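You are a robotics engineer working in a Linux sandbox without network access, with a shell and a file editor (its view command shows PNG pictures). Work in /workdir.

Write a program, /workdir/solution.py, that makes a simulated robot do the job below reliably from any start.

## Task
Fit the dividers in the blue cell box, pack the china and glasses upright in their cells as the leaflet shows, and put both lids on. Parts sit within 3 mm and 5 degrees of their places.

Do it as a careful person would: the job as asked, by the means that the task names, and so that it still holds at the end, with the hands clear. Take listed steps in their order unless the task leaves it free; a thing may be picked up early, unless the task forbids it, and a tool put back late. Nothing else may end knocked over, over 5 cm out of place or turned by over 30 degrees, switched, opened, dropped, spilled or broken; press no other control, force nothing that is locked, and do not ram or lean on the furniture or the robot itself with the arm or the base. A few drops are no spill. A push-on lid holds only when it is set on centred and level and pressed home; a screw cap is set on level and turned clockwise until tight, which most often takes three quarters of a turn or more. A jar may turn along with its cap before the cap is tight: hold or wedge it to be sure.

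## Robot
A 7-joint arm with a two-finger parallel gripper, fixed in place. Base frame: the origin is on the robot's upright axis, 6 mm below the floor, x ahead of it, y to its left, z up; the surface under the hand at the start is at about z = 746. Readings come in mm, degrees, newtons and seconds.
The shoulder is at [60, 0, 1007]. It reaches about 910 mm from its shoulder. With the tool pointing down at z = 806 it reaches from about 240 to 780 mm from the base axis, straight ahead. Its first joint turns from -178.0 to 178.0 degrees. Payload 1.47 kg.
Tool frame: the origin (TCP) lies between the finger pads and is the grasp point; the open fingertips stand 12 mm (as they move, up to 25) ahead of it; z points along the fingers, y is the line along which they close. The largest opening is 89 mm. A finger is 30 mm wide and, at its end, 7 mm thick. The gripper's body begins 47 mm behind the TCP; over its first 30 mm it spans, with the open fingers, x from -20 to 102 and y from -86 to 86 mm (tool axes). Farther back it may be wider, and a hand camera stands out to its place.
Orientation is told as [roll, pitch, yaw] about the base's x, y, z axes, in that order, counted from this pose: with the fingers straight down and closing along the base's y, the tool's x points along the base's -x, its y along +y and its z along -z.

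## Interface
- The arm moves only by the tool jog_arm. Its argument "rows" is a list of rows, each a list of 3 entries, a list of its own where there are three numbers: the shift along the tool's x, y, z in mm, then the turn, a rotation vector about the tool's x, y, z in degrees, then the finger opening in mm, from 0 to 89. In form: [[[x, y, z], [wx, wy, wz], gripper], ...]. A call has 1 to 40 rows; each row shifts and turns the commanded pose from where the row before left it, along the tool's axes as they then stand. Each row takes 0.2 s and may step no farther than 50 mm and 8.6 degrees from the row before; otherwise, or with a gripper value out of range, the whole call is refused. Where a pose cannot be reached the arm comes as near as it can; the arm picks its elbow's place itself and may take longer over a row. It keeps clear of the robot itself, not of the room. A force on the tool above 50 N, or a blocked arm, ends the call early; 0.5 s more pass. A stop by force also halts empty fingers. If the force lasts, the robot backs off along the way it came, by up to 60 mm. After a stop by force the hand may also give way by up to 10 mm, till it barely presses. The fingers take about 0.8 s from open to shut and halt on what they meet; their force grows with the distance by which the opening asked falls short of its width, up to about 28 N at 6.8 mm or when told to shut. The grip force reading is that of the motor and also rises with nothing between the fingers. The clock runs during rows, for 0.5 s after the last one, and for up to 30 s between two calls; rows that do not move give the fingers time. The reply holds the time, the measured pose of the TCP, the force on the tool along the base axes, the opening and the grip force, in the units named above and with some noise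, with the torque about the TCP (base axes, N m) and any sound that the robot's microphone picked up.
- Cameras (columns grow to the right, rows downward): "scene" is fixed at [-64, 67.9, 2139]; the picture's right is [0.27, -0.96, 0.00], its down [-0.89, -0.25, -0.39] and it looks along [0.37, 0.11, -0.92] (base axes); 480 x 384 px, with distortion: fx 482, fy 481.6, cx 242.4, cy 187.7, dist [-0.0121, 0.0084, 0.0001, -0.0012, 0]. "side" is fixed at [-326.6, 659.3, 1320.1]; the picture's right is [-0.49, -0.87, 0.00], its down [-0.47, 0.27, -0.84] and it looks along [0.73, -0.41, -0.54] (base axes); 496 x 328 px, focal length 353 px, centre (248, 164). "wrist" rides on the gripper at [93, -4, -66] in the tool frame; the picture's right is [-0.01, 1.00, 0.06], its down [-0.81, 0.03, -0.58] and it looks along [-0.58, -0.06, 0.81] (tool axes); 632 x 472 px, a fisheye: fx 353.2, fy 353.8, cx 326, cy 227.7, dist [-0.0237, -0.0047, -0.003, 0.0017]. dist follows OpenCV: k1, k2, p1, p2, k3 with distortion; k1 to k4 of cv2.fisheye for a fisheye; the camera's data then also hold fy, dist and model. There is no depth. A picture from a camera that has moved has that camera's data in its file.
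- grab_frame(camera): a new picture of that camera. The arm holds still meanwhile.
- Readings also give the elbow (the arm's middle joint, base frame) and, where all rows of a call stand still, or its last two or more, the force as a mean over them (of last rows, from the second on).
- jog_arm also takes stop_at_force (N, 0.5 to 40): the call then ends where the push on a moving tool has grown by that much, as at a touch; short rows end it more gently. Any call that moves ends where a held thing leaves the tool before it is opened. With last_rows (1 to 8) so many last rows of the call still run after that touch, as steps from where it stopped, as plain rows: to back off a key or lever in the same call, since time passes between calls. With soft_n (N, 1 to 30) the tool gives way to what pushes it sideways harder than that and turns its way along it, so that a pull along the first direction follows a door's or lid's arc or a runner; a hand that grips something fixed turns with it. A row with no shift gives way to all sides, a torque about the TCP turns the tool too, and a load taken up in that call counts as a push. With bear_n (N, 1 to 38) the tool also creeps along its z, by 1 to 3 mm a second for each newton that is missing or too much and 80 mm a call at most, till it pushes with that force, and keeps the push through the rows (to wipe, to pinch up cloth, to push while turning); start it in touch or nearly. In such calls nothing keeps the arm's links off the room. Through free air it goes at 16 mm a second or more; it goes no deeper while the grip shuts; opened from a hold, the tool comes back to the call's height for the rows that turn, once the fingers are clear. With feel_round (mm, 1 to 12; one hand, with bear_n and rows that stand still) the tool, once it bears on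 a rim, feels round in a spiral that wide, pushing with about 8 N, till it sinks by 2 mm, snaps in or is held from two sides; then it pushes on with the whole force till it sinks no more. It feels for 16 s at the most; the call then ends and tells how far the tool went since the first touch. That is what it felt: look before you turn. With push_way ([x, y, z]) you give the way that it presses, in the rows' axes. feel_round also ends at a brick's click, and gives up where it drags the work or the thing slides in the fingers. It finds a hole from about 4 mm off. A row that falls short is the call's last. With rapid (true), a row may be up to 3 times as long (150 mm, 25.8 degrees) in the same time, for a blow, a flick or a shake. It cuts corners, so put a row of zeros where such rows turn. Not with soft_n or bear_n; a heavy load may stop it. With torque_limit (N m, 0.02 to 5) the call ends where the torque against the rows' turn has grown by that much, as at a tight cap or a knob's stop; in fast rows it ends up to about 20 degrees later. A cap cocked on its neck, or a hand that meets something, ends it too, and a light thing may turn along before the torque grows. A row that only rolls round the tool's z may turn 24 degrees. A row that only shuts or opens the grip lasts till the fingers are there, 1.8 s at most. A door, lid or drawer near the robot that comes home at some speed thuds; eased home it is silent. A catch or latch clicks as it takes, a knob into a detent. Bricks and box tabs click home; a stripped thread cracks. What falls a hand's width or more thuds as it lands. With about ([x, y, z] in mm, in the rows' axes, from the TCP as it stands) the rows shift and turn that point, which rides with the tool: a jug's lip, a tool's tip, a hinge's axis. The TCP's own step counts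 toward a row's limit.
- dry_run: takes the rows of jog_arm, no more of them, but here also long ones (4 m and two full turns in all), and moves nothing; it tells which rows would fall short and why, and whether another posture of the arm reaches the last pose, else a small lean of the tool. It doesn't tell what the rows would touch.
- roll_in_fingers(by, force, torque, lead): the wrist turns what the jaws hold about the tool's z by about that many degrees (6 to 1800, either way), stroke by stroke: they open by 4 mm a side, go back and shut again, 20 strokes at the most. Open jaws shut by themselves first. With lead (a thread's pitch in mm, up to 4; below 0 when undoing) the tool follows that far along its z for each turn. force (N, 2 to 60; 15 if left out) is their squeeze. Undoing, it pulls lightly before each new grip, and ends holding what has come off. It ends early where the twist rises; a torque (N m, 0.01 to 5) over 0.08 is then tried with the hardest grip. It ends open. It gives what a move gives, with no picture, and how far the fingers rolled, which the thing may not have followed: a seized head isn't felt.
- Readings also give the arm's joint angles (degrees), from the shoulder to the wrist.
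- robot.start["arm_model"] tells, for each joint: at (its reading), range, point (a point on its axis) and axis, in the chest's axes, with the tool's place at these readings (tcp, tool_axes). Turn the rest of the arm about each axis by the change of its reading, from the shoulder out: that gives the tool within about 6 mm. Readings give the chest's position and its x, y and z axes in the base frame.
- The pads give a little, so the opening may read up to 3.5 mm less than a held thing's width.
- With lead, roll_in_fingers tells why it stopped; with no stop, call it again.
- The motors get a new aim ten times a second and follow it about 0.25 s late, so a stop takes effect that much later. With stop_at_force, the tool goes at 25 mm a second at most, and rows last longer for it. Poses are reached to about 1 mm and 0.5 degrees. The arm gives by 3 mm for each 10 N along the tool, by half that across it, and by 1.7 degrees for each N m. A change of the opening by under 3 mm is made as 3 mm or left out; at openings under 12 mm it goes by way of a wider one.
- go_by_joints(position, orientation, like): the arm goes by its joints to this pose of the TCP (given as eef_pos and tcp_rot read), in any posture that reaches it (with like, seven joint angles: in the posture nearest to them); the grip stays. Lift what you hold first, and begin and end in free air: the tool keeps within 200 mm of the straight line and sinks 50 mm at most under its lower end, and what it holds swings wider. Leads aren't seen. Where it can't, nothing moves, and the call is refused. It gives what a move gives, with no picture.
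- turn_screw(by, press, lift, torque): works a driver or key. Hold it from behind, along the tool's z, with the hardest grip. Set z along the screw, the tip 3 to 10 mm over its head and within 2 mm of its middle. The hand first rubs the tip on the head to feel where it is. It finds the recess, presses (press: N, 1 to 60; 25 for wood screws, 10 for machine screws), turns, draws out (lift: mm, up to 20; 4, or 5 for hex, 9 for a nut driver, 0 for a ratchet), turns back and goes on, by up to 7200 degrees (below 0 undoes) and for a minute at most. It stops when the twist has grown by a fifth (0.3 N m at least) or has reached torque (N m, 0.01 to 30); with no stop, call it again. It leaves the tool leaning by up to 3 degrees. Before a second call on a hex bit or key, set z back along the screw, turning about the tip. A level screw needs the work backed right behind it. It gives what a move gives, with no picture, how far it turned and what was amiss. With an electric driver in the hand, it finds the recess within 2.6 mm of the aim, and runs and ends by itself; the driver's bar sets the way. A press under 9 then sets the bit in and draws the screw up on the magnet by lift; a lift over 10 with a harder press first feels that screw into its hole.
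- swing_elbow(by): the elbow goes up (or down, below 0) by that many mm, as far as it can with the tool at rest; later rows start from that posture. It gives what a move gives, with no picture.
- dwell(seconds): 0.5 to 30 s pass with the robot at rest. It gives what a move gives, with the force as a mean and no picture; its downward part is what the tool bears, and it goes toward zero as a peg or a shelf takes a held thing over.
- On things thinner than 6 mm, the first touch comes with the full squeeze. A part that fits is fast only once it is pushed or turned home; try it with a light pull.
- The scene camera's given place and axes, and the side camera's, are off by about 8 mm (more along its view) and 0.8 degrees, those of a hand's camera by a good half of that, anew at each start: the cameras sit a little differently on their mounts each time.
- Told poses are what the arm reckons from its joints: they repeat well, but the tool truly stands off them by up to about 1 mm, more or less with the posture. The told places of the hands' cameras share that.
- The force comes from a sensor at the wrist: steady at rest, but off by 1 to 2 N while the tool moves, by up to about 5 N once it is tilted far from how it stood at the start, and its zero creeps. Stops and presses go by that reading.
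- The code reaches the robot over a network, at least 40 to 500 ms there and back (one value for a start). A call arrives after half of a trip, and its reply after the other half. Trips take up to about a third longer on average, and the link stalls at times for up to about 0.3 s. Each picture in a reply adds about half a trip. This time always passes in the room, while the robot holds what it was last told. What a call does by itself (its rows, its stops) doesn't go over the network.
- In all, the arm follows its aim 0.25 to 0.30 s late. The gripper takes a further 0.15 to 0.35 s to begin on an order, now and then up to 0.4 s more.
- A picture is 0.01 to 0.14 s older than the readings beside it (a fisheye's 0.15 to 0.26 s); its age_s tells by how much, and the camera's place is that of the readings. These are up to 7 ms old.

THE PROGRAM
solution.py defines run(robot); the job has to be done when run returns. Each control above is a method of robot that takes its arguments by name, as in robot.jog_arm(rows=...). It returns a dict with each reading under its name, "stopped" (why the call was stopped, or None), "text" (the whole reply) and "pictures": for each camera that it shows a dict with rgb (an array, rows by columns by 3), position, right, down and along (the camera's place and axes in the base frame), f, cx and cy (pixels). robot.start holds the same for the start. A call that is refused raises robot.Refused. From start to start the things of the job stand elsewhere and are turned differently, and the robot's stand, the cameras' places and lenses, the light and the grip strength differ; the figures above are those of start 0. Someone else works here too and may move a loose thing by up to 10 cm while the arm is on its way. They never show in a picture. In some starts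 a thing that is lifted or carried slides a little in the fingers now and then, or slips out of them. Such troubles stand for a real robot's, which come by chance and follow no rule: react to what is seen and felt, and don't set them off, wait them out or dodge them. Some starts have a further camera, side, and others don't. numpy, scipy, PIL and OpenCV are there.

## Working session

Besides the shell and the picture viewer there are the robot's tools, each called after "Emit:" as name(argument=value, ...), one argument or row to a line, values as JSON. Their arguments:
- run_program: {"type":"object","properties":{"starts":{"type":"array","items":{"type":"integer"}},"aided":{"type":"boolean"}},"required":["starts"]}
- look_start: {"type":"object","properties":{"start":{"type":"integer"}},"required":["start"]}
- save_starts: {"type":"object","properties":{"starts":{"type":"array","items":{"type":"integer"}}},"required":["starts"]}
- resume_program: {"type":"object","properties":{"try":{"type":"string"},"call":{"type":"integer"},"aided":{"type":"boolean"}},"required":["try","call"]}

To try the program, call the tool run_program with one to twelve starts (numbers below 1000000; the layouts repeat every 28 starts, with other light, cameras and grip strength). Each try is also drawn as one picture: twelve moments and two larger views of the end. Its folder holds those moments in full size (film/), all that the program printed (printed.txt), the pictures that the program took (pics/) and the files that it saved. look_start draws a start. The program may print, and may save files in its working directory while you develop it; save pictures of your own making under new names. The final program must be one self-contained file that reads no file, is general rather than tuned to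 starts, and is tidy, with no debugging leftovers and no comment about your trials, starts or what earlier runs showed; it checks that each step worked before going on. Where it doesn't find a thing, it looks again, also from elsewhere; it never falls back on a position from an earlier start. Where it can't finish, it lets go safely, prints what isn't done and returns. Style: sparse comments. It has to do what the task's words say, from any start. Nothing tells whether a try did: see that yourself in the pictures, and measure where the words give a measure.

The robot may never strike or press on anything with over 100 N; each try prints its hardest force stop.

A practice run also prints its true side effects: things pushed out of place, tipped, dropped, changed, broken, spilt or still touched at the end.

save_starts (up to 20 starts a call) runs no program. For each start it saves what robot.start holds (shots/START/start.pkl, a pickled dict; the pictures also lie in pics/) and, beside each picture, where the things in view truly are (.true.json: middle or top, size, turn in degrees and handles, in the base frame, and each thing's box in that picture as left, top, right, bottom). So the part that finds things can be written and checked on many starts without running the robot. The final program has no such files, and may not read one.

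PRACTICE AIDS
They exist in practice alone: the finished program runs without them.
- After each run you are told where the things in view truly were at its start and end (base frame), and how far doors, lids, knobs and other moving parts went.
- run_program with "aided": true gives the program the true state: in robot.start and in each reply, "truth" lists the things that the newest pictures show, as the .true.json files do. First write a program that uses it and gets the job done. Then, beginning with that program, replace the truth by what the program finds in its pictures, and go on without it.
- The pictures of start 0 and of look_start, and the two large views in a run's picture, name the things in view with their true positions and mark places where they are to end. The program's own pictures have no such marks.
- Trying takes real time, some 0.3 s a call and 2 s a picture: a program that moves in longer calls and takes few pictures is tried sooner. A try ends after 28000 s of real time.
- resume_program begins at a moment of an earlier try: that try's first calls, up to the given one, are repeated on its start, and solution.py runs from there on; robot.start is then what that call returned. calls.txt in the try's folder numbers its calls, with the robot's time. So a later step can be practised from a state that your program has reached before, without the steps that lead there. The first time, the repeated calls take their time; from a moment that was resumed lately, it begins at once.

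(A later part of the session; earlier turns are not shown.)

```bash
cd /workdir && cat parts/20_shapes.py parts/50_arm.py
```

```text
# ---------------------------------------------------------------- the kit, in mm at scale 1

PITCH, COLUMNS = 54.0, (-1.5, -0.5, 0.5, 1.5)
RACK_FLOOR = 6.0
SIDES = (-1, 1)


def rim_sides(half, z, margin):
    """The four sides of a level rectangle: ends and outward way of each."""
    for axis in (0, 1):
        for sign in SIDES:
            out, along = sign * np.eye(3)[axis], np.eye(3)[1 - axis] * (half[1 - axis] - margin)
            middle = out * half[axis] + UP * z
            yield middle - along, middle + along, out


class Box:
    """x runs along the labelled front, y to the back."""
    name = "box"
    outer, inner, half = (113.45, 86.45), (105.85, 78.9), (116.7, 89.7)
    height, shoulder, floor = 46.5, 26.0, 5.0

    def __init__(self, open_grooves=True):
        self.open_grooves = open_grooves

    def edges(self, eye):
        parts = []
        for a, b, out in rim_sides(self.outer, self.height, 4):
            lean = (eye - a) @ out / (eye[2] - a[2])
            if lean < -0.22:
                parts.append(line(a, b, out))
            elif lean < -0.02:
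                parts.append(line(a, b, out, FALLING))
            elif lean > 0.15:
                parts.append(line(at_height(a, self.shoulder), at_height(b, self.shoulder), out, FALLING))
        for a, b, out in rim_sides(self.inner, self.height - 1, 4):
            lean = (eye - a) @ out / (eye[2] - a[2])
            if lean < 0.4:
                parts.append(line(a, b, out, RISING))
            if lean < -0.25 and self.open_grooves:
                along = unit(b - a)
                for place in (-0.5, 0.5) if out[0] else (-1, 0, 1):
                    top = (a + b) / 2 + along * place * PITCH
                    parts.append(line(top - 8 * UP, top - 34 * UP, along, DARK_LINE))
        return join(parts)

    def hull(self):
        rims = (self.inner, self.height), (self.outer, self.height), (self.half, self.shoulder), (self.half, 0)
        return np.concatenate([line(a, b, out, step=6).points for half, z in rims for a, b, out in rim_sides(half, z, 0)])


class Lid:
    """x runs along the handle."""
    name = "box lid"
    half, height = (117.0, 90.1), 60.0
    width, turns, play = 15.2, (0,), (4, 3, 4, 5, 5, 3)
    bar, bar_bottom, bar_top = (48.0, 7.6), 78.1, 86.7
    foot = (63.5, 11.6)

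    def edges(self, eye):
        parts = []
        for a, b, out in rim_sides(self.half, self.height, 4):
            z = 0 if (eye - a) @ out > 0 else self.height
            parts.append(line(at_height(a, z), at_height(b, z), out))
        for a, b, out in rim_sides(self.bar, self.bar_top, 8):
            if out[1]:
                z = self.bar_bottom + 1 if (eye - a) @ out > 0 else self.bar_top - 1
                parts.append(line(at_height(a, z), at_height(b, z), out, FALLING))
        for a, b, out in rim_sides(self.foot, self.height + 0.7, 2):
            if out[0] and (a - eye) @ out < 0.4 * (eye[2] - a[2]):
                parts.append(line(a, b, out, FALLING, 1.5))
                for sign in SIDES:
                    corner = (a + b) / 2 + [0, sign * self.foot[1], 0]
                    parts.append(line(corner - 2 * out, corner - 12 * out, [0, sign, 0], FALLING, 2))
        return join(parts)

    def hull(self):
        rims = [(self.half, z) for z in (0, 30, self.height)] + [(self.bar, self.bar_top), ((80, 50), self.height)]
        return np.concatenate([line(a, b, out, step=6).points for half, z in rims for a, b, out in rim_sides(half, z, 0)])

    def grips(self, pose, scale, azimuth):
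        middle = pose(UP * (self.bar_bottom + self.bar_top) / 2 * scale)
        for flip, pitch, roll in itertools.product((0, 180), range(0, 41, 8), range(-30, 31, 6)):
            hand = pinch(middle, hand_axes(pose.yaw + flip, pitch) @ turn([roll, 0, 0]), 13, self.width * scale)
            hand = kept_over(hand, self.width * scale + GAPE, pose.p[2] + self.height * scale + 4)
            yield Grip(pitch + 6 * abs(roll), hand, self.width * scale, roll == 0)


class Divider:
    """x runs along it; notches are the slots that open upward."""
    height, taper = 42.0, (3.5, 10.0)
    width, turns, play = 4.0, (0, 180), (0, 1, 0, 0, 0, 1)

    def __init__(self, name, length, holds, notches=()):
        self.name, self.end, self.holds, self.notches = name, length / 2, holds, notches
        self.half = (self.end, self.width / 2)

    def top(self, eye):
        end = self.end - self.taper[0]
        stops = sorted([-end, end] + [x + 4 * sign for x in self.notches for sign in SIDES])
        return join([line([a + 2, y, self.height], [b - 2, y, self.height], [0, y, 0],
                          FALLING if y * eye[1] > 0.2 * eye[2] else STEP)
                     for a, b in zip(stops[::2], stops[1::2]) for y in (-2, 2)])

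    def ends(self, eye):
        """The edges that tell its place lengthwise."""
        (dx, dz), near = self.taper, 2 * np.sign(eye[1]) * np.eye(3)[1]
        across = np.array([0, 0.8, 0])
        parts = []
        for sign in SIDES:
            corners = np.array([[0, 0, self.height], [self.end - dx, 0, self.height], [self.end, 0, self.height - dz],
                                [self.end, 0, dz], [self.end - dx, 0, 0]]) * [sign, 1, 1]
            outs = sign * unit(np.cross(np.diff(corners, axis=0), [0, 1, 0]))
            shown = np.sum((eye - corners[1:]) * outs, 1) > 0
            for k in (1, 2, 3):
                if shown[k - 1] and not shown[k]:
                    parts.append(line(corners[k] - across, corners[k] + across, outs[k - 1] + outs[k], step=0.7))
                if abs(eye[1]) > 0.2 * eye[2]:
                    parts.append(line(corners[k] + near, corners[k + 1] + near, outs[k], step=3)[1:-1])
            for x in self.notches:
                mouth = np.array([x + 4 * sign, 0, self.height])
                parts.append(line(mouth - across, mouth + across, [-sign, 0, 0], FALLING))
        return join(parts)

    def edges(self, eye):
        return join([self.top(eye), self.ends(eye)])

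    def hull(self):
        return block_points((-self.end, -2, 0), (self.end, 2, self.height), 9)

    def grips(self, pose, scale, azimuth):
        for flip, x, pitch in itertools.product((0, 180), self.holds, range(0, 33, 8)):
            point = pose(np.array([x, 0, self.height]) * scale)
            hand = pinch(point, pose.R @ hand_axes(flip, pitch), 18, self.width)
            yield Grip(pitch + abs(x) / 2, hand, self.width * scale)


@dataclass(eq=False)
class Turned:
    """A piece turned about z.

    profile and circles hold (radius, height) pairs: its outline, and the circles by which it is spotted.
    red and yellow bound its tint at the height belly. The fingertips go down to the height hold.
    """
    name: str
    profile: list
    circles: list
    belly: float
    red: tuple
    yellow: tuple
    hold: float
    mouth: float = 0.0
    rings: tuple = ()
    play: tuple = (3, 0, 4, 2, 5, 0)
    turns = range(0, 360, 15)

    def __post_init__(self):
        self.profile = np.array(self.profile, float)
        self.height, self.half = self.profile[-1, 1], (self.profile[:, 0].max(),) * 2
        self.width = 2 * self.radius(np.linspace(self.hold + 2, self.height, 20)).max()

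    def radius(self, z):
        return np.interp(z, self.profile[:, 1], self.profile[:, 0], left=-1, right=-1)

    def _pierces(self, points, eye, distances):
        path = points[:, None] + unit(eye - points)[:, None] * distances[:, None]
        return (norm(path[..., :2]) < self.radius(path[..., 2]) - 0.1).any(1)

    def edges(self, eye):
        parts = [circle(r, z) for r, z in self.profile[:-1]]
        distance, facing = np.hypot(eye[0], eye[1]) + 1e-6, bearing(eye)
        for (r0, z0), (r1, z1) in zip(self.profile, self.profile[1:]):
            cosine = (r0 + (r1 - r0) / (z1 - z0) * (eye[2] - z0)) / distance
            if abs(cosine) < 1 and z1 - z0 > 2.5:
                for sign in SIDES:
                    out = heading(facing + sign * np.degrees(np.arccos(cosine)))
                    parts.append(line(out * r0 + UP * z0, out * r1 + UP * z1, out, step=2.5)[1:])
        steps = np.r_[0.7, 1.5, 3, 5, np.arange(8, 80, 4)]
        outline = join(parts)
        outline = outline[~self._pierces(outline.points, eye, np.r_[steps, -steps])]
        rings = [circle(self.radius(z), z) for z in (*self.rings, self.height)]
        if self.mouth and eye[2] > self.height:
            rings.append(circle(self.mouth, self.height))
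            rings[-1].look[:] = RISING
        rings = join(rings)
        return join([outline, rings[~self._pierces(rings.points, eye, steps)]])

    def hull(self):
        return np.concatenate([circle(self.radius(z), z).points[::2]
                               for z in np.linspace(0, self.height, int(self.height / 6) + 2)])

    def lying(self, slope=0.0):
        """Its pose on its side, with the top toward x and the middle over the origin."""
        R = turn([0, 90 + slope, 0])
        return Pose(np.array([-self.height / 2, 0, -(hull_of(self) @ R[2]).min()]), R)

    def grips(self, pose, scale, azimuth):
        return self._upright_grips(pose, scale, azimuth) if pose.tilt < 45 else self._lying_grips(pose, scale)

    def _upright_grips(self, pose, scale, azimuth):
        depth, width = (self.height - self.hold) * scale, self.width * scale
        for twist, pitch in itertools.product(range(45, 316, 15), range(0, 57, 8)):
            if pitch == 0 or abs(twist - 180) <= 45:
                hand = pinch(pose(UP * self.height * scale), hand_axes(azimuth + twist, pitch), depth, width)
                hand = kept_over(hand, width, pose.p[2] + 11.5 * scale)
                yield Grip(pitch + abs(twist - 180) / 40, hand, width, pitch < 20)

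    def _lying_grips(self, pose, scale):
        """The more the fingers lean toward the foot, the better it can be stood up."""
        table = pose(hull_of(self) * scale)[:, 2].min()
        heights = (self.height - 14, self.belly, self.height - 6)
        for z, side, pitch in itertools.product(heights, SIDES, range(-16, 57, 8)):
            point, width = pose(UP * z * scale), 2 * scale * self.radius(np.linspace(z - 15, z + 15, 31)).max()
            hand = pinch(point, hand_axes(bearing(side * pose.R[:, 2]), side * pitch), 14, width)
            hand = kept_over(hand, width, table + 3)
            x, _, depth = hand.local(point) - UP * tip_reach(width)
            if abs(x) < 9 and depth < -4:
                yield Grip(3 * abs(pitch - 48) + abs(z - heights[0]), hand, width, False)


@functools.lru_cache(maxsize=None)
def hull_of(shape):
    return shape.hull()


LID = Lid()
LONG = Divider("long divider", 219.4, holds=(0, -27, 27, -54, 54), notches=(-PITCH, 0, PITCH))
SHORT = Divider("short divider", 165.6, holds=(0, -52, 52))
GLASS = Turned("glass", [(19.2, 0), (19.2, 1.1), (6, 4), (3.6, 7), (3.6, 31), (7, 35), (13.9, 41.5), (17, 53.9),
                         (18.2, 74.2)],
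               circles=[(19.3, 4), (17, 74)], belly=55, red=(0.35, 3), yellow=(-1.2, 0.45), hold=56, mouth=16.3)
EGG_CUP = Turned("egg cup", [(19.2, 0), (19.2, 0.8), (9, 5), (7.5, 8), (7.5, 17), (11, 22), (17.3, 29.6),
                             (19.7, 41.8), (20.4, 60.1)],
                 circles=[(19.3, 4), (19, 59)], belly=42, red=(-0.13, 0.07), yellow=(-0.18, 0.04), hold=46.5,
                 mouth=17.8, rings=(50.6, 56.7))
SALT = Turned("salt shaker", [(19, 0), (19.7, 1.6), (18.6, 25.5), (15.05, 48.7), (15.1, 62.2), (7.6, 68.6)],
              circles=[(20, 4), (19, 24), (14.8, 59)], belly=18, red=(-0.5, 0.15), yellow=(-1.2, -0.12), hold=49,
              rings=(48.7, 62.2))
PEPPER = replace(SALT, name="pepper shaker", red=(-0.06, 0.24), yellow=(-0.03, 0.4))
VASE = Turned("vase", [(14.2, 0), (19.1, 12.6), (18.9, 29.7), (9.6, 49.5), (9.2, 67), (12.4, 74.5)],
              circles=[(19.3, 24), (10.5, 74)], belly=25, red=(-3, -0.17), yellow=(-0.1, 0.6), hold=57, mouth=9.8)
POT = Turned("pot", [(17, 0), (19.8, 3.6), (20.2, 56)],
             circles=[(20, 4), (18.5, 59)], belly=30, red=(0, 0.55), yellow=(0.35, 3), hold=45.5, mouth=17.1)
POT_LID = Turned("pot lid", [(13.5, 0), (16, 5.7), (20.1, 5.8), (20.3, 7.1), (4.5, 11.5), (4.5, 13.5), (7, 19.5),
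                             (5.9, 22.3)],
                 circles=[(20.3, 4), (7, 24)], belly=7, red=(-0.12, 0.45), yellow=(0.08, 3), hold=13.5,
                 play=(3, 0, 3, 0, 0, 0))
POT_LID_SEAT = 49.5


class Crown:
    """The circle that bounds a piece's lit top when it is seen from over its cell."""

    def __init__(self, shape):
        upper = shape.profile[shape.profile[:, 1] > shape.height - 16]
        self.rim = circle(*upper[np.argmax(upper[:, 0])])

    def edges(self, eye):
        return self.rim


# ---------------------------------------------------------------- the arm

class Trouble(Exception):
    """A step cannot be done."""


    """The thing at hand is not where it was thought to be."""


class Kinematics:
    def __init__(self, start):
        model, chest = start["arm_model"], np.array(start["chest position"], float)
        self.zero = np.array(model["at"], float)
        self.limits = np.array(model["range"], float)
        self.points = np.array(model["point"], float) + chest
        self.axes = unit(np.array(model["axis"], float))
        self.tool = Pose(np.array(model["tcp"], float) + chest, np.array(model["tool_axes"], float).T)
        self.shoulder = self.points[0]

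    def forward(self, joints):
        turns = Rotation.from_rotvec(self.axes * (joints - self.zero)[:, None], degrees=True).as_matrix()
        R, p, points, axes = np.eye(3), np.zeros(3), [], []
        for point, axis, step in zip(self.points, self.axes, turns):
            points.append(R @ point + p)
            axes.append(R @ axis)
            p, R = p + R @ (point - step @ point), R @ step
        return Pose(p, R) @ self.tool, np.array(points), np.array(axes)

    def solve(self, pose, bend=36.0):
        """Joints for the pose with the elbow up and still bent, or None."""
        azimuth = bearing(pose.p - self.shoulder)
        joints = np.array([azimuth, 15, 0, 95, 0, 60, wrap(azimuth - bearing(pose.R[:, 1]) - 90)])
        free = [0, 1, 3, 4, 5, 6]
        for _ in range(25):
            tool, points, axes = self.forward(joints)
            error = np.r_[pose.p - tool.p, 300 * np.radians(turn_of(pose.R @ tool.R.T))]
            if norm(error) < 0.5:
                joints[6] = wrap(joints[6])
                inside = np.all((joints > self.limits[:, 0] + 8) & (joints < self.limits[:, 1] - 8))
                return joints if inside and bend < joints[3] < 165 and abs(joints[5]) > 10 else None
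            jacobian = np.c_[np.cross(axes, tool.p - points), 300 * axes].T[:, free]
            step = np.degrees(np.linalg.solve(jacobian.T @ jacobian + 50 * np.eye(6), jacobian.T @ error))
            joints[free] += step * min(1.0, 25 / np.abs(step).max())
        return None


class Arm:
    def __init__(self, robot):
        self.robot = robot
        self.kinematics = Kinematics(robot.start)
        self.shoulder = self.kinematics.shoulder
        self.mount = np.zeros(6)
        self.opening, self.gripping = 89.0, False
        self._read(robot.start)
        self.aim = self.pose
        self.camera = self.pose.inverse() @ View(robot.start["pictures"]["wrist"]).told

    def _read(self, reply):
        self.pose = Pose(np.array(reply["eef_pos"], float),
                         Rotation.from_euler("xyz", reply["tcp_rot"], degrees=True).as_matrix() @ HAND_DOWN)
        self.gap = float(reply["finger_gap"])
        self.force = np.array(reply.get("mean force", reply["force"]), float)
        self.joints = np.array(reply["joint angles"], float)
        self.stopped = reply["stopped"] or ""

    @property
    def askew(self):
        return abs(self.joints[2]) > 30 or self.joints[5] < 0

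    def reaches(self, *poses):
        return all(apart(pose.p, self.shoulder) > 240 and 25 < self.polar(pose)[3] < 335
                   and self.kinematics.solve(pose) is not None for pose in poses)

    def look(self):
        picture = self.robot.grab_frame(camera="wrist")["pictures"]["wrist"]
        return View(picture, self.mount, self.pose, self.gap)

    def move(self, *poses, opening=None, step=40.0, spin=8.0, rest=0, **options):
        """Straight moves through the poses; False if the robot stopped short."""
        if opening is not None:
            self.opening = float(np.clip(opening, 0, 89))
        rows, here = [], self.aim
        for pose in poses:
            shift, swing = pose.p - here.p, turn_of(here.R.T @ pose.R)
            n = max(1, int(np.ceil(max(norm(shift) / step, norm(swing) / spin))))
            rows += [[(shift / n @ here.R @ turn(swing * k / n)).tolist(), (swing / n).tolist(), self.opening]
                     for k in range(n)]
            here = pose
        rows += [[[0, 0, 0], [0, 0, 0], self.opening]] * rest
        for first in range(0, len(rows), 40):
            self._read(self.robot.jog_arm(rows=rows[first:first + 40], **options))
            if self.stopped:
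                break
        error = np.r_[here.local(self.pose.p), turn_of(here.R.T @ self.pose.R)]
        arrived = not self.stopped and norm(error[:3]) < 6 and norm(error[3:]) < 2
        self.aim = here.nudged(error / 2) if arrived else self.pose
        if self.gripping and "left the tool" in self.stopped:
            self._read(self.robot.dwell(seconds=1.5))
        if self.gripping and self.gap < 0.7:
            self.gripping = False
            raise Gone
        return arrived

    def settle(self, pose, points, **options):
        """Moves to the pose and corrects till these points of the tool frame are true to it."""
        for _ in range(3):
            if not self.move(pose, rest=1, **options):
                return False
            if norm((self.pose(points) - pose(points))[:, :2]).max() < 0.6:
                break
        return True

    def close(self):
        self.gripping = True
        self.move(opening=0, rest=3)

    def open(self, opening):
        self.gripping = False
        self.move(opening=opening, rest=3)

    def polar(self, pose):
        azimuth, yaw = bearing(pose.p - self.shoulder), hand_yaw(pose)
        return np.r_[apart(pose.p, self.shoulder), azimuth, pose.p[2], (yaw - azimuth) % 360,
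                     turn_of(yawed(-yaw) @ pose.R @ HAND_DOWN)]

    def swing(self, start, end):
        """Poses from start to end round the shoulder, the wrist turning the way that its stops allow."""
        a, b = self.polar(start), self.polar(end)
        change = b - a
        way = norm([change[0], np.radians(change[1]) * max(a[0], b[0]), change[2]])
        count = int(max(way / 39, (abs(change[1] + change[3]) + norm(change[4:])) / 7.9)) + 1
        return [Pose(at_height(self.shoulder + radius * heading(azimuth), z),
                     yawed(azimuth + twist) @ turn(lean) @ HAND_DOWN)
                for radius, azimuth, z, twist, *lean in np.linspace(a, b, count + 1)[1:]]

    def unfold(self, pose):
        """Goes to the pose by the joints, ending with the elbow up."""
        angles = Rotation.from_matrix(pose.R @ HAND_DOWN).as_euler("xyz", degrees=True)
        try:
            self._read(self.robot.go_by_joints(position=pose.p.tolist(), orientation=angles.tolist(),
                                               like=self.kinematics.solve(pose).tolist()))
        except self.robot.Refused as refusal:
            note("WARN refused", refusal)
            return False
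        self.aim = self.pose
        return True

    def eye_on(self, target, twist, pitch, distance):
        """The hand's pose that has the target in the free middle of the picture."""
        R = hand_axes(bearing(target - self.shoulder) + twist, pitch)
        return Pose(target - R @ (self.camera.p + turn([0, -23, 0]) @ UP * distance), R)

    def vantage(self, eye, target):
        """A pose within reach that has the camera at eye, or nearer the shoulder, and the target in view."""
        present = self.polar(self.aim)[3]
        for inward in range(0, 400, 40):
            at = eye - inward * heading(bearing(eye - self.shoulder))
            options = []
            for twist, pitch in itertools.product(range(50, 311, 20), range(-20, 61, 10)):
                R = hand_axes(bearing(at - self.shoulder) + twist, pitch)
                x, y, z = unit(target - at) @ R
                off = np.hypot((np.degrees(np.arctan2(-x, z)) - 23) / 10, np.degrees(np.arcsin(y)) / 25)
                if off < 1:
                    options.append((off + abs(twist - present) / 200 + max(pitch - 20, 0) / 15,
                                    Pose(at - R @ self.camera.p, R)))
            for _, pose in sorted(options, key=lambda option: option[0]):
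                if self.reaches(pose):
                    return pose
        raise Trouble("no place to look from")
```

```bash
cd /workdir && cat parts/30_find.py; cat mk.sh build.sh dbg_tail.py dbg_run.py mv.sh sh2.py dv.py ed.py; ls runs | tail -15
```

```text
# ---------------------------------------------------------------- finding things

class Plan:
    """A level grid onto which pictures are laid."""

    def __init__(self, centre, half, cell, yaw=0.0):
        self.cell, self.frame = cell, Pose(np.array(centre, float), yawed(yaw))
        self.half = np.ceil(np.broadcast_to(half, 2) / cell)
        x, y = np.meshgrid(*[np.arange(-n, n + 1) * cell for n in self.half])
        self.points = self.frame(np.dstack([x, y, 0 * x]))

    def cells(self, points):
        return self.frame.local(points)[..., :2] / self.cell + self.half

    def place(self, cells):
        flat = (np.asarray(cells, float) - self.half) * self.cell
        return self.frame(np.concatenate([flat, 0 * flat[..., :1]], -1))

    def pose(self, cell, yaw):
        return Pose(self.points[cell], self.frame.R @ yawed(yaw))

    def inside(self, points, margin=0.0):
        """The cells that lie at least margin within the points' hull; a margin below 0 widens it."""
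        mask = np.zeros(self.points.shape[:2], np.uint8)
        if len(points):
            cv2.fillConvexPoly(mask, cv2.convexHull(self.cells(points).round().astype(np.int32)), 1)
        depth = cv2.distanceTransform(mask, cv2.DIST_L2, 5) - cv2.distanceTransform(1 - mask, cv2.DIST_L2, 5)
        return depth > margin / self.cell

    def lay(self, view, image, lift=0.0):
        pixels = view.project(self.points + UP * lift)
        return sample(image, pixels), cv2.erode((sample(view.clear, pixels) > 0.99).astype(np.uint8), None) > 0


def edge_field(tones, blur, level):
    """Edges as complex numbers: size up to 1, angle twice that of the edge's normal."""
    tones = cv2.GaussianBlur(tones, (0, 0), blur)
    light = cv2.GaussianBlur(tones[..., 0], (0, 0), 3) + 25
    slope = cv2.Sobel(tones, cv2.CV_32F, 1, 0) + 1j * cv2.Sobel(tones, cv2.CV_32F, 0, 1)
    field = np.sum(slope ** 2, -1) / (8 * light) ** 2
    return field / (np.abs(field) + level ** 2)


def peaks(score, spacing, count):
    rows, columns = np.nonzero((score == ndimage.maximum_filter(score, spacing)) & (score > 0))
    order = np.argsort(-score[rows, columns])[:count]
    return list(zip(rows[order], columns[order]))


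def warmth(rgb):
    return np.log((rgb[..., 0] + 10) / (rgb[..., 2] + 10))


def otsu(values):
    level, _ = cv2.threshold(np.clip(values * 128 + 64, 0, 255).astype(np.uint8), 0, 1, cv2.THRESH_OTSU)
    return (level - 64) / 128


def mosaic(plan, views):
    """Each place as the steepest views of it show it."""
    total, weights = 0.0, 1e-9
    for view in views:
        colour, clear = plan.lay(view, view.rgb)
        weight = clear * unit(view.pose.p - plan.points)[..., 2] ** 12
        total, weights = total + colour * weight[..., None], weights + weight
    return (total / weights[..., None]).astype(np.float32), weights > 1e-3


def table_span(view, shoulder):
    """The first and last bearing from the shoulder at which the scene camera shows the wooden top."""
    azimuths = np.arange(-160, 161, 2.0)
    points = [[at_height(shoulder + r * heading(a), ROUGH_TABLE) for a in azimuths] for r in range(400, 900, 20)]
    warm = warmth(cv2.GaussianBlur(view.rgb, (0, 0), 1))
    wooden = azimuths[np.sum(sample(warm, view.project(points)) > otsu(warm), 0) >= 3]
    return wooden.min(), wooden.max()


def largest_outline(mask, opening):
    mask = cv2.morphologyEx(mask.astype(np.uint8), cv2.MORPH_OPEN, np.ones((opening, opening)))
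    outlines, _ = cv2.findContours(mask, cv2.RETR_EXTERNAL, cv2.CHAIN_APPROX_SIMPLE)
    return max(outlines, key=cv2.contourArea, default=None)


def table_and_leaflet(plan, views, known, shoulder):
    """The corners of the table top, and points on the leaflet, which leans back from its foot."""
    picture, seen = mosaic(plan, [view.without(known) for view in views])
    warm = warmth(cv2.blur(picture, (3, 3)))
    wood = seen & (warm > otsu(warm[seen]))
    corners = cv2.boxPoints(cv2.minAreaRect(largest_outline(wood, 7)))
    sheet = largest_outline(plan.inside(plan.place(corners), 30) & seen & ~wood, 11)
    if sheet is None:
        return plan.place(corners), np.zeros((0, 3))
    outline = plan.place(cv2.approxPolyDP(cv2.convexHull(sheet), 3, True)[:, 0])
    back = heading(bearing(outline.mean(0) - shoulder))
    sides = [(a, b) for a, b in zip(outline, np.roll(outline, 1, 0)) if ((a + b) / 2 - outline.mean(0)) @ back < 0]
    a, b = max(sides, key=lambda side: abs(np.cross(side[1] - side[0], back)[2]))
    slope = np.cross(UP, unit(b - a))
    slope = UP + 0.55 * slope * np.sign(slope @ back)
    foot = line(a - 15 * unit(b - a), b + 15 * unit(b - a), UP, step=12).points
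    return plan.place(corners), np.concatenate([foot + slope * z for z in range(0, 280, 12)])


def edges_at(plan, views, lift):
    """The edges on which the views agree when they are laid out at that height."""
    total, weights = 0.0, 0.05
    for view in views:
        tones, clear = plan.lay(view, view.tones, lift)
        weight = ndimage.binary_erosion(clear, iterations=2) * unit(view.pose.p - plan.points)[..., 2] ** 4
        total, weights = total + edge_field(tones, 0.6, 0.012 * plan.cell) * weight, weights + weight
    return total / weights


def rectangles(plan, views, half, lift, allowed):
    """Likely poses of a level rectangle that stands lift over the plan, best first."""
    field = ndimage.gaussian_filter(edges_at(plan, views, lift), 1.2)
    best, chosen = np.zeros(field.shape), np.zeros(field.shape)
    n = int(1.15 * np.hypot(*half) / plan.cell) + 1
    for yaw in range(0, 180, 4):
        across = (field * np.exp(-2j * np.radians(yaw))).real.astype(np.float32)
        for scale in (0.96, 1.04, 1.12):
            score = []
            for a, b, out in rim_sides(half, 0, 6):
                kernel = np.zeros((2 * n + 1, 2 * n + 1), np.float32)
                ends = (np.array([a, b]) @ yawed(yaw).T * scale / plan.cell + n)[:, :2].round().astype(int)
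                cv2.line(kernel, *ends.tolist(), 1.0)
                score.append(cv2.filter2D(across, -1, kernel / kernel.sum()) * (1 if out[0] else -1))
            score = np.mean(score, 0) + np.min(score, 0)
            chosen[score > best] = yaw
            best = np.maximum(best, score)
    return [plan.pose(at, chosen[at]) for at in peaks(best * allowed, 9, 4)]


def roundness(field, radius):
    n = int(radius) + 3
    offset = np.arange(-n, n + 1) + 1j * np.arange(-n, n + 1)[:, None]
    band = np.exp(-0.5 * ((np.abs(offset) - radius) / 0.8) ** 2)
    kernel = band / band.sum() * np.exp(2j * np.angle(offset))
    return cv2.filter2D(field.real, -1, kernel.real) + cv2.filter2D(field.imag, -1, kernel.imag)


def tint_at(views, points):
    """Red against green and green against blue, as logarithms, or None where no view shows the points' colour."""
    colours = np.concatenate([sample(view.rgb, view.project(points[view.sees(points)])) for view in views])
    colours = colours[colours.max(1, initial=0) < 248]
    return np.median(-np.diff(np.log(colours + 12)), 0) if len(colours) > 5 else None


def likeness(shape, views, pose, scale, white):
    """How well the colour at that pose suits the shape, from 0.65 to 1."""
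    slanted = [view for view in views if unit(pose.local(view.pose.p))[2] < 0.96]
    ring = np.array([heading(angle) * 12 + UP * shape.belly for angle in range(0, 360, 15)])
    tint = tint_at(slanted or views, pose(ring * scale))
    if tint is None:
        return 0.8
    excess = tint - white - np.clip(tint - white, *zip(shape.red, shape.yellow))
    return 0.65 + 0.35 * float(np.exp(-(norm(excess) / 0.1) ** 2))


def nearest(views, point, count):
    return sorted(views, key=lambda view: (not view.sees(point), apart(view.pose.p, point)))[:count]


def standing_pieces(plan, views, shapes, scale, white, allowed):
    """Guesses (score, shape, pose) at upright pieces of the shapes listed, a shape once for each piece."""
    fields = {z: edges_at(plan, views, z * scale) for z in {z for shape in shapes for _, z in shape.circles}}
    for shape in set(shapes):
        score = np.mean([roundness(fields[z], r * scale / plan.cell) for r, z in shape.circles], 0)
        places = []
        for at in peaks(score * allowed, 9, 40):
            pose = plan.pose(at, 0)
            near = nearest(views, pose(UP * shape.belly), 4)
            places.append((score[at] * likeness(shape, near, pose, scale, white) ** 2, pose, near))
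        for _, pose, near in sorted(places, key=lambda place: -place[0])[:shapes.count(shape) + 4]:
            found = fit(near, shape, pose, scale, [5, 5, 0, 0, 0, 0], (5, 3, 2))
            yield found.quality * likeness(shape, near, found.pose, scale, white), shape, found.pose


def lying_pieces(plan, views, shapes, scale, white, allowed):
    """The same for pieces on their sides."""
    field = ndimage.gaussian_filter(edges_at(plan, views, 19 * scale), 0.8)
    n = int(50 / plan.cell)
    for shape in set(shapes) - {POT_LID}:
        outline = shape.edges(shape.lying().local(UP * 1000))
        best, chosen = np.zeros(field.shape), np.zeros(field.shape)
        for yaw in range(0, 360, 8):
            points = (shape.lying()(outline.points) @ yawed(yaw).T * scale / plan.cell + n).round().astype(int)
            along = outline.along @ (yawed(yaw) @ shape.lying().R).T
            kernel = np.zeros((2 * n + 1, 2 * n + 1), complex)
            np.add.at(kernel, (points[:, 1], points[:, 0]), -(along[:, 0] + 1j * along[:, 1]) ** 2)
            score = cv2.filter2D(field.real, -1, kernel.real) + cv2.filter2D(field.imag, -1, kernel.imag)
            chosen[score > best] = yaw
            best = np.maximum(best, score)
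        for at, flip, slope in itertools.product(peaks(best * allowed, 7, 4), (0, 180), (0, 7)):
            frame, rest = plan.pose(at, chosen[at] + flip), shape.lying(slope)
            near = nearest(views, frame.p, 3)
            found = fit(near, shape, frame @ Pose(rest.p * scale, rest.R), scale, [6, 4, 1, 0, 3, 8], about=frame)
            yield found.quality * likeness(shape, near, found.pose, scale, white), shape, found.pose


def ridges(plan, views, lift, length, allowed, count):
    """Poses of thin, bright, level lines that stand lift over the plan, best first."""
    laid = [plan.lay(view, view.tones, lift) for view in views]
    light = np.log(np.min([np.where(clear, tones[..., 0], 255) for tones, clear in laid], 0) + 12)
    size = light.shape[::-1]
    best, chosen = np.zeros(light.shape), np.zeros(light.shape)
    for yaw in np.arange(0, 180, 1.5):
        level = cv2.getRotationMatrix2D(tuple(plan.half), yaw, 1)
        rows = cv2.blur(cv2.warpAffine(light, level, size, borderMode=cv2.BORDER_REPLICATE), (7, 1))
        ridge = np.clip(rows - np.maximum(np.roll(rows, 4, 0), np.roll(rows, -4, 0)), -0.05, 0.25)
        score = cv2.warpAffine(cv2.blur(ridge, (int(length / plan.cell), 3)), level, size, flags=cv2.WARP_INVERSE_MAP)
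        chosen[score > best] = yaw
        best = np.maximum(best, score)
    poses = []
    for at in peaks(best * allowed, 7, 300):
        if len(poses) < count and not any(in_line(pose, plan.points[at], 6) for pose in poses):
            poses.append(plan.pose(at, chosen[at]))
    return poses


def in_line(pose, point, margin):
    x, y, _ = np.abs(pose.local(point))
    return x < 130 and y < margin


def slide_to_ends(views, shape, pose, scale, span):
    """Shifts a divider lengthwise to where its ends show best; gives that pose and how well they show."""
    shifts = np.arange(-span, span + 0.1, 0.75)[:, None] * pose.R[:, 0]
    total, count = 0.0, 8
    for view in views:
        edges = shape.ends(pose.local(view.pose.p) / scale)
        points = pose(edges.points * scale) + shifts[:, None]
        pixels = view.project(points)
        along = unit(view.project(points + edges.along @ pose.R.T) - pixels)
        change = [norm(sample(view.tones, pixels + way) - sample(view.tones, pixels - way))
                  for way in (along[..., ::-1] * [1, -1], along)]
        step = (change[0] - change[1]) / (sample(view.tones, pixels)[..., 0] + 25)
        clear = sample(view.clear, pixels) > 0.99
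        total, count = total + np.sum(clear * np.tanh(np.maximum(step, 0) / 0.12), 1), count + clear.sum(1)
    best = np.argmax(total / count)
    return pose.shifted(shifts[best]), float((total / count)[best])


def standing_dividers(plan, views, scale, allowed):
    """Guesses (score, shape, pose) at upright dividers, in the rack or on the table."""
    for foot in (0, RACK_FLOOR * scale):
        for pose in ridges(plan, views, foot + Divider.height * scale, 150 * scale, allowed, 9):
            pose = best_of(fit(views, SHORT, pose.nudged([0, y, foot, 0, 0, 0]), scale, [0, 2, 0.5, 0, 0, 1], (3, 2, 2))
                           for y in (-3, 0, 3)).pose
            for shape, weight in ((LONG, 1.1), (SHORT, 1.0)):
                slid, ends = slide_to_ends(views, shape, pose, scale, 45)
                found = fit(views, shape, slid, scale, [2, 2, 1, 0, 0, 1], (2, 2))
                yield weight * np.sqrt(found.quality * ends), shape, found.pose


#!/bin/bash
cd /workdir; ./build.sh; cat lib.py dbg_tail.py dbg_run.py > solution.py; python3 -c "import solution"
#!/bin/bash
cd /workdir; cat parts/*.py > ${1:-lib.py}

import pickle
def note(*a):
    def f(x):
        if isinstance(x,(float,np.floating)): return f'{x:.2f}'
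        if isinstance(x,np.ndarray): return '['+' '.join(f'{v:.1f}' for v in x.ravel())+']'
        return str(x)
    with open('log.txt','a') as o: o.write(f'#{_n[0]} '+' '.join(map(f,a))+'\n')
_n=[0]
def _look(self):
    p=dict(self.robot.grab_frame(camera='wrist')['pictures']['wrist']); _n[0]+=1
    p.update(eef=self.reply['eef_pos'],rot=self.reply['tcp_rot'],gap=self.gap,q=self.joints,mount=self.mount)
    b=_bench[0]
    p['state']=dict(scale=b.scale,level=b.level,white=b.white,things=[(t.shape.name,t.pose.p,t.pose.R,t.packed,t is b.held) for t in b.things],grip=b.hold and (b.hold.p,b.hold.R),rack=b.rack,fixtures=b.fixtures,todo=len(b.todo),corners=b.corners,leaflet=b.leaflet)
    pickle.dump(p,open(f'k{_n[0]:03d}.pkl','wb'))
    return View(p,self.mount,self.pose,self.gap)
Arm.look=_look
_bench=[None]; _init=Bench.__init__
def _binit(self,robot): _bench[0]=self; _init(self,robot)
Bench.__init__=_binit
_rd=Arm._read
def _read(self,reply):
    _rd(self,reply); self.reply=reply
    if reply is not self.robot.start: _n[0]+=1
    with open('moves.txt','a') as o: o.write(f"#{_n[0]} t={reply['t']} {reply['eef_pos']} {reply['tcp_rot']} F={self.force.round(1).tolist()} T={reply['wrist_torque']} gap={self.gap} gf={reply['grip_force']} q={self.joints.round().tolist()} {reply['stopped'] or ''} {[l for l in reply['text'].splitlines() if 'sound' in l or 'heard' in l or 'short' in l] or ''}\n")
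Arm._read=_read
_run=run
def run(robot):
    pickle.dump(robot.start, open('start.pkl', 'wb'))
    _run(robot)
    for l in open('log.txt'):
        if any(w in l for w in ('GONE','SLI','NOT F','TROUBLE','REGRASP','WARN')): print(l.rstrip()[:150])
#!/bin/bash
# mv.sh run a b : merged log
r=$(ls -d /workdir/runs/*$1 | tail -1)
cat $r/moves.txt $r/log.txt | awk -v a=$2 -v b=$3 '{n=substr($1,2)+0; if(n>=a&&n<=b) print n" "$0}' | sort -s -n -k1,1 | cut -d' ' -f2- | sed 's/the force on the tool changed by as much as was asked.*/TOUCH/; s/; the commanded.*//; s/\.0,/,/g; s/, /,/g; s/stopped in //' | cut -c1-${4:-200}
from dv import *
# sh2.py cols scale run:n,n,nr ...
ims=[];k=float(sys.argv[2])
for a in sys.argv[3:]:
    r,ns=a.split(':'); run=sorted(glob.glob('runs/*'+r))[-1]
    for n in ns.split(','):
        im=up(bgr(kview(run,n[:-1])),k) if n[-1]=='r' else overlay(kview(run,n),k)
        cv2.putText(im,run[5:],(5,14),0,.5,(0,255,255),1); ims.append(im)
mont(ims,int(sys.argv[1]),'v/m1.png')
import sys,pickle,glob,json,time; sys.path.insert(0,'/workdir')
from lib import *
from mont import mont
np.set_printoptions(precision=2,suppress=True,linewidth=200)
def ld(f): return pickle.load(open(f,'rb'))
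def up(a,k): return cv2.resize(a,None,fx=k,fy=k,interpolation=cv2.INTER_CUBIC)
def rot_of(rpy): return Rotation.from_euler('xyz',rpy,degrees=True).as_matrix()@HAND_DOWN
def view(f,mount=None,gap=89):
    p=ld(f); v=View(p,mount,Pose(np.array(p['eef']),rot_of(p['rot'])),p.get('gap',gap)); v.name=f.split('/')[-1]; return v
def bgr(v): return np.ascontiguousarray(v.rgb[...,::-1]).astype(np.uint8)
def dots(im,uv,k,col=(0,255,0),r=1):
    for u in np.asarray(uv).reshape(-1,2): cv2.circle(im,(int(round((u[0]+.5)*k-.5)),int(round((u[1]+.5)*k-.5))),r,col,-1)
def ortho(v,pose,xr,yr,res):
    X,Y=np.meshgrid(np.arange(xr[0],xr[1],res),np.arange(yr[1],yr[0],-res))
    uv=v.project(pose(np.stack([X,Y,0*X],-1))).astype(np.float32)
    return cv2.remap(bgr(v),uv,None,cv2.INTER_CUBIC)
def grid(im,xr,yr,res,st=10):
    o=im.copy()
    for x in range(int(np.ceil(xr[0]/st))*st,int(xr[1]),st):
        c=int(round((x-xr[0])/res)); cv2.line(o,(c,0),(c,im.shape[0]),(255,255,0),1)
    for y in range(int(np.ceil(yr[0]/st))*st,int(yr[1]),st):
        c=int(round((yr[1]-y)/res)); cv2.line(o,(0,c),(im.shape[1],c),(255,255,0),1)
    o=cv2.addWeighted(o,.35,im,.65,0)
    for x in range(int(np.ceil(xr[0]/st))*st,int(xr[1]),st): cv2.putText(o,str(x),(int((x-xr[0])/res)+1,12),0,.4,(0,0,255),1)
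    for y in range(int(np.ceil(yr[0]/st))*st,int(yr[1]),st): cv2.putText(o,str(y),(1,int((yr[1]-y)/res)-2),0,.4,(0,0,255),1)
    return o
def rays(v,uv):
    n=(np.asarray(uv,float)-v.centre)/v.focal; r=norm(n)+1e-12; t=r.copy(); k=v.dist
    for _ in range(8):
        t2=t*t; t=r/(1+t2*(k[0]+t2*(k[1]+t2*(k[2]+t2*k[3]))))
    return np.concatenate([n*(np.sin(t)/r)[...,None],np.cos(t)[...,None]],-1)@v.pose.R.T
import os
from tr import truth
SH=np.array([60.,0,1007])
def load(s,run=None):
    r=run or sorted(glob.glob(f'runs/*_start{s}/c1.pkl'))[-1][:-7]
    V=[view(f) for f in sorted(glob.glob(r+'/s[0-9].pkl'))]; C=[view(f) for f in sorted(glob.glob(r+'/[cf][0-9].pkl'))]
    if not os.path.exists(r+'/cal.pkl'):
        p,R,sc=ld(r+'/box.pkl')
        f=fit(C+sorted(V,key=lambda v:apart(v.pose.p,p))[:3],Box(),Pose(p,R),sc,[10,10,10,0,0,3],(10,7,5,3,2,2,2),0.05,np.zeros(6))
        pickle.dump((f.pose.p,f.pose.R,f.scale,f.mount,f.quality),open(r+'/cal.pkl','wb'))
    p,R,sc,m,q=ld(r+'/cal.pkl')
    for v in V+C: v.remount(m); v.mask_gripper()
    B=Pose(p,R)
    if B.local(SH)[1]>0: B=Pose(B.p,B.R@yawed(180))
    return V,C,Fit(B,sc,m,q,1)
class Plot:
    def __init__(s,xr,yr,w=600,h=600,st=0.5):
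        s.xr,s.yr,s.w,s.h=xr,yr,w,h; s.im=np.full((h,w,3),255,np.uint8)
        for x in np.arange(np.ceil(xr[0]/st)*st,xr[1],st): cv2.line(s.im,s.xy(x,yr[0]),s.xy(x,yr[1]),(220,)*3); cv2.putText(s.im,f'{x:g}',(s.xy(x,0)[0],h-3),0,.4,(0,0,0))
        for y in np.arange(np.ceil(yr[0]/st)*st,yr[1],st): cv2.line(s.im,s.xy(xr[0],y),s.xy(xr[1],y),(220,)*3); cv2.putText(s.im,f'{y:g}',(0,s.xy(0,y)[1]),0,.4,(0,0,0))
    def xy(s,x,y): return int((x-s.xr[0])/(s.xr[1]-s.xr[0])*s.w),int((s.yr[1]-y)/(s.yr[1]-s.yr[0])*s.h)
    def plot(s,x,y,m='.',color=(200,0,200)):
        if m=='.': cv2.circle(s.im,s.xy(x,y),2,color,-1)
        else: cv2.drawMarker(s.im,s.xy(x,y),color,cv2.MARKER_TILTED_CROSS if m=='x' else cv2.MARKER_SQUARE,7)
SHAPES={s.name:s for s in (Box(),LID,LONG,SHORT,GLASS,EGG_CUP,SALT,PEPPER,VASE,POT,POT_LID)}
def kview(run,n):
    n=min(ks(run),key=lambda k:abs(k-int(n)))
    f=f'{run}/k{int(n):03d}.pkl'; p=ld(f); v=view(f,p['mount']); v.state=p['state']; return v
def overlay(v,k=1):
    im=up(bgr(v),k); st=v.state
    for name,p,R,packed,held in st['things']:
        P=v.hand@Pose(*st['grip']) if held else Pose(p,R)
        if norm(P.p-v.pose.p)>520: continue
        e=SHAPES[name].edges(P.local(v.pose.p)/st['scale'])
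        dots(im,v.project(P(e.points*st['scale'])),k,(0,0,255) if held else (0,255,0),0 if k<1.5 else 1)
    if st['leaflet'] is not None: dots(im,v.project(st['leaflet']),k,(255,0,255),0)
    cv2.putText(im,v.name[1:-4],(5,im.shape[0]-8),0,.7,(0,255,255),2)
    return im
import lib
lib.note=print
class FakeRobot:
    def __init__(s,run): s.start=ld(run+'/start.pkl')
def bench(run,n):
    b=(lib.Packer if hasattr(lib,'Packer') else Bench)(FakeRobot(run)); v=kview(run,n); st=v.state
    b.scale,b.level,b.white,b.corners,b.leaflet=[st[k] for k in ('scale','level','white','corners','leaflet')]
    for name,p,R,packed,held in st['things']:
        b.things.append(Thing(SHAPES[name],Pose(p,R),packed))
        if held: b.held=b.things[-1]
    b.hold=st['grip'] and Pose(*st['grip'])
    if 'todo' in st: b.todo=STEPS[len(STEPS)-st['todo']:]; b.rack=st['rack']; b.fixtures=st['fixtures']
    b.box=b.things[0]; b.arm.mount=ld(f'{run}/{v.name}')['mount']; b.arm.pose=b.arm.aim=v.hand; b.arm.gap=v.gap
    first,last=table_span(View(b.robot.start['pictures']['scene']),SH); b.azimuth=(first+last)/2
    return b
def ks(run): return sorted(int(f.split('/k')[-1][:-4]) for f in glob.glob(run+'/k*.pkl'))
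def kviews(run,ns,mount): return [view(f'{run}/k{n:03d}.pkl',mount) for n in ns]

def sub(p,*pairs):
    s=open(p).read()
    for a,b in zip(pairs[::2],pairs[1::2]):
        assert s.count(a)==1,(p,a,s.count(a))
        s=s.replace(a,b)
    open(p,'w').write(s)
def cut(p,a,b,new):
    s=open(p).read(); i=s.index(a); j=s.index(b,i) if b else len(s)
    open(p,'w').write(s[:i]+new+s[j:])
012_start33
013_start29
013_start33
014_start30
014_start33
015_start34
015_start37
015_start41
015_start43
016_start35
016_start36
016_start38
016_start39
016_start40
016_start42
```

```bash
cd /workdir && ./mv.sh 016_start36 180 225 210
```

```text
#180 t=335.4 [667,58.9,802.3] [-0.1,0,147.4] F=[-0.3,0.9,-0.8] T=[-0.12,-0.04,0.01] gap=3.5 gf=25.4 q=[10,38,-5,92,4,51,35.0]  
#181 closed 3.50 3.97 [2.5 0.1 48.4] [0.0 0.0 48.5] [-0.3 0.9 -0.8]
#182 t=340.8 [666.4,58.7,903.2] [-0.1,0,147.4] F=[-0.4,1.1,-0.6] T=[-0.15,-0.06,0.0] gap=3.5 gf=25.5 q=[10,30,-6,87,3,63,36.0]  
#183 hold short divider [0.0 0.7 0.0] [0.0 0.0 -0.1] 0.50 0.50 3.50
#184 t=345.5 [474.2,383.4,901.9] [0,0,-93.6] F=[-0.4,0.8,-0.8] T=[-0.11,-0.06,0.01] gap=3.5 gf=25.5 q=[24,23,22,100,-10,59,-37.0]  
#185 t=346.5 [473.1,383.6,901.6] [0,-0.1,-93.1] F=[-0.3,0.8,-0.9] T=[-0.12,-0.05,0.01] gap=3.5 gf=25.7 q=[23,23,22,100,-10,59,-37.0]  
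#186 hold short divider [-0.0 -0.1 -0.0] [-0.0 -0.0 0.1] 0.79 0.82 3.50
#186 box [0.4 -0.2 0.2] -0.03 0.87 0.89
#187 t=348.3 [474.5,383.1,901.6] [-0.1,-0.1,-93.2] F=[-0.4,0.8,-0.9] T=[-0.12,-0.06,0.01] gap=3.5 gf=25.7 q=[23,23,22,100,-10,59,-38.0]  
#188 t=349.2 [474.4,383.1,901.7] [0,-0.1,-93.2] F=[-0.4,0.8,-0.8] T=[-0.1,-0.06,0.01] gap=3.5 gf=25.7 q=[23,23,22,100,-10,59,-38.0]  
#189 t=352.5 [473.6,383.5,847.8] [-0.1,-0.1,-93.1] F=[-0.5,0.7,-0.7] T=[-0.09,-0.08,0.02] gap=3.5 gf=25.2 q=[24,27,21,103,-12,52,-36.0]  
#190 hold short divider [-0.0 -0.2 -0.0] [-0.0 -0.0 0.1] 0.45 0.68 3.50
#190 box [-0.3 -0.2 0.2] 0.15 0.85 0.73
#191 t=354.0 [473.7,382.3,849.3] [-0.1,-0.1,-93.1] F=[-0.4,0.9,-0.6] T=[-0.12,-0.07,0.01] gap=3.5 gf=26.0 q=[24,27,22,103,-12,52,-36.0]  
#192 t=355.2 [473.7,382.4,849.3] [0,-0.1,-93.1] F=[-0.4,1,-0.7] T=[-0.14,-0.06,0.01] gap=3.5 gf=25.8 q=[24,27,22,103,-12,52,-36.0]  
#193 t=356.4 [473.4,382.9,848.1] [0,0.4,-92.6] F=[-0.4,0.9,-0.8] T=[-0.13,-0.07,0.01] gap=3.5 gf=25.7 q=[24,27,22,104,-12,51,-37.0]  
#194 t=362.5 [473.9,383,802.1] [0,0.3,-92.7] F=[-0.6,0.9,0.8] T=[-0.18,-0.1,0.03] gap=3.5 gf=25.7 q=[25,31,20,105,-14,46,-35.0] row 27: TOUCH
#194 lowered 6 [0.3 0.3 0.6] [-0.6 0.9 0.8] True
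#195 t=365.4 [474,383.3,801.6] [0,0.3,-92.7] F=[-1.2,0.2,0.8] T=[-0.07,-0.07,0.0] gap=3.5 gf=25.5 q=[25,31,20,105,-14,46,-35.0] row 11: TOUCH
#195 lowered 16.00 [0.4 0.6 0.1] [-1.2 0.2 0.8] True
#196 t=367.4 [472.8,383,801.7] [0,0.3,-92.7] F=[-0.6,1,-0.5] T=[-0.12,-0.09,0.01] gap=14.1 gf=0.0 q=[25,31,20,105,-14,46,-35.0]  
#197 t=369.3 [473.7,382.8,826.6] [0,0.3,-92.7] F=[-0.5,1.2,-0.7] T=[-0.17,-0.08,0.0] gap=14.1 gf=0.1 q=[24,29,21,105,-13,49,-36.0]  
#198 t=370.6 [473.9,383.3,877.7] [0,0.3,-92.7] F=[-0.3,1.1,-0.7] T=[-0.15,-0.05,0.01] gap=14.1 gf=0.0 q=[23,24,22,102,-11,56,-37.0]  
#199 t=375.2 [468,384.4,975.0] [0.1,0,-0.1] F=[-0.4,1.1,-0.7] T=[-0.16,-0.05,0.01] gap=89.0 gf=0.0 q=[11,21,39,93,-14,70,-128.0]  
#200 t=376.2 [466.8,384.6,975.1] [0.1,0,0.4] F=[-0.4,0.9,-0.8] T=[-0.12,-0.06,0.01] gap=89.0 gf=0.0 q=[11,21,39,94,-14,70,-128.0]  
#201 straighten [10.9 21.0 38.7 93.5 -13.7 70.3 -127.9]
#202 t=380.9 [401.8,322.6,1078.4] [0,-0.3,-136.7] F=[-0.6,1,-0.8] T=[-0.13,-0.09,0.01] gap=89.0 gf=0.0 q=[14,-2,29,100,1,82,-1.0]  
#203 t=382.4 [401.9,322.7,1078.2] [0,-0.3,-136.5] F=[-0.4,1.1,-0.6] T=[-0.15,-0.06,0.0] gap=89.0 gf=0.1 q=[36,-2,7,100,0,81,-0.0]  
#204 t=384.6 [481.3,376.4,974.8] [0,0,-173.1] F=[-0.5,1.1,-0.8] T=[-0.15,-0.08,0.01] gap=89.0 gf=0.1 q=[43,18,-1,92,0,70,35.0]  
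#205 t=385.6 [481.4,376.1,975.2] [0,0.1,-173.0] F=[-0.5,1,-0.8] T=[-0.14,-0.07,0.01] gap=89.0 gf=0.0 q=[43,18,-1,92,0,69,35.0]  
#206 box [0.0 -0.8 -0.1] 0.31 0.94 0.68
#206 placed short divider [-0.6 3.6 0.3] [3.6 -0.6 -0.3] [-0.0 0.0 0.1] 0.85
#206 grip short divider 6.34 [630.0 25.1 802.0 61.6 0.0 0.0 0.0]
#207 t=389.8 [631,267.4,878.3] [-0.4,0.1,86.5] F=[-0.4,1.2,-0.9] T=[-0.17,-0.06,0.01] gap=89.0 gf=0.0 q=[39,37,-18,82,12,63,112.0]  
#208 t=390.8 [630.8,267.6,878.3] [0.1,0,86.6] F=[-0.6,1.1,-0.8] T=[-0.15,-0.08,0.01] gap=89.0 gf=0.1 q=[38,37,-18,81,12,64,112.0]  
#209 sight short divider [634.6 266.8 753.6] [3.8 -0.1 -0.0] 0.51 0.22 1.00
#209 GONE short divider [630.8 267.6 878.3]
#210 t=394.5 [679.2,277.8,979.4] [-0.3,0.1,170.6] F=[-0.5,1.2,-0.8] T=[-0.16,-0.07,0.01] gap=89.0 gf=0.1 q=[25,50,-3,42,3,88,33.0]  
#211 t=395.5 [679.4,278.8,978.1] [-0.2,0,170.5] F=[-0.6,1.1,-0.9] T=[-0.15,-0.09,0.01] gap=89.0 gf=0.0 q=[25,50,-3,41,3,89,33.0]  
#213 t=397.9 [573.6,277,953.7] [0,20.1,174.7] F=[-0.4,1.1,-0.5] T=[-0.14,-0.08,-0.03] gap=89.0 gf=0.1 q=[38,12,-7,110,-16,43,47.0]  
#214 t=398.8 [573.8,276.9,953.5] [0.1,20,175.2] F=[-0.4,1.3,-0.3] T=[-0.18,-0.07,-0.05] gap=89.0 gf=0.1 q=[38,12,-7,110,-15,43,46.0]  
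#216 t=405.1 [578.2,244.1,977.8] [0,0.2,-18.1] F=[-0.5,1.2,-0.8] T=[-0.17,-0.06,0.0] gap=89.0 gf=0.1 q=[16,20,12,90,-4,71,-134.0]  
#217 t=406.1 [578.2,242.8,978.1] [0,0.2,-18.2] F=[-0.7,1.1,-1.0] T=[-0.15,-0.11,0.0] gap=89.0 gf=0.1 q=[16,20,12,90,-4,71,-134.0]  
#218 found short divider [389.0 362.7 747.8] 176.79 0.00 0.56
#218 grip short divider 5.72 [489.7 47.8 796.2 129.0 0.0 0.0 -0.0]
#219 t=413.1 [388.7,362.6,877.7] [0.1,0.1,176.8] F=[-0.4,1,-0.7] T=[-0.14,-0.07,0.01] gap=89.0 gf=0.1 q=[43,10,5,120,-1,50,52.0]  
#220 t=414.1 [388.8,362.6,877.7] [0.1,0.1,176.8] F=[-0.6,1.1,-0.9] T=[-0.15,-0.09,0.01] gap=89.0 gf=0.1 q=[43,10,5,120,-1,50,52.0]  
#221 sight short divider [392.7 360.5 747.8] [3.6 -2.2 0.0] 0.56 0.35 1.00
#221 GONE short divider [388.8 362.6 877.7]
#222 t=417.5 [357.4,419.2,978.9] [0,0.4,-114.2] F=[-0.6,1.2,-0.7] T=[-0.17,-0.08,0.0] gap=89.0 gf=0.1 q=[42,8,14,106,-2,66,-10.0]  
#223 t=418.4 [357.3,419.2,979.0] [0.1,-0.1,-114.3] F=[-0.7,1.2,-0.8] T=[-0.17,-0.11,0.01] gap=89.0 gf=0.0 q=[42,8,14,105,-2,67,-9.0]  
#225 t=420.8 [353.4,316.1,953.4] [-0.3,20.2,-122.5] F=[-0.8,1.5,0.0] T=[-0.19,-0.08,-0.07] gap=89.0 gf=0.1 q=[41,-19,5,145,10,34,-19.0]  
```

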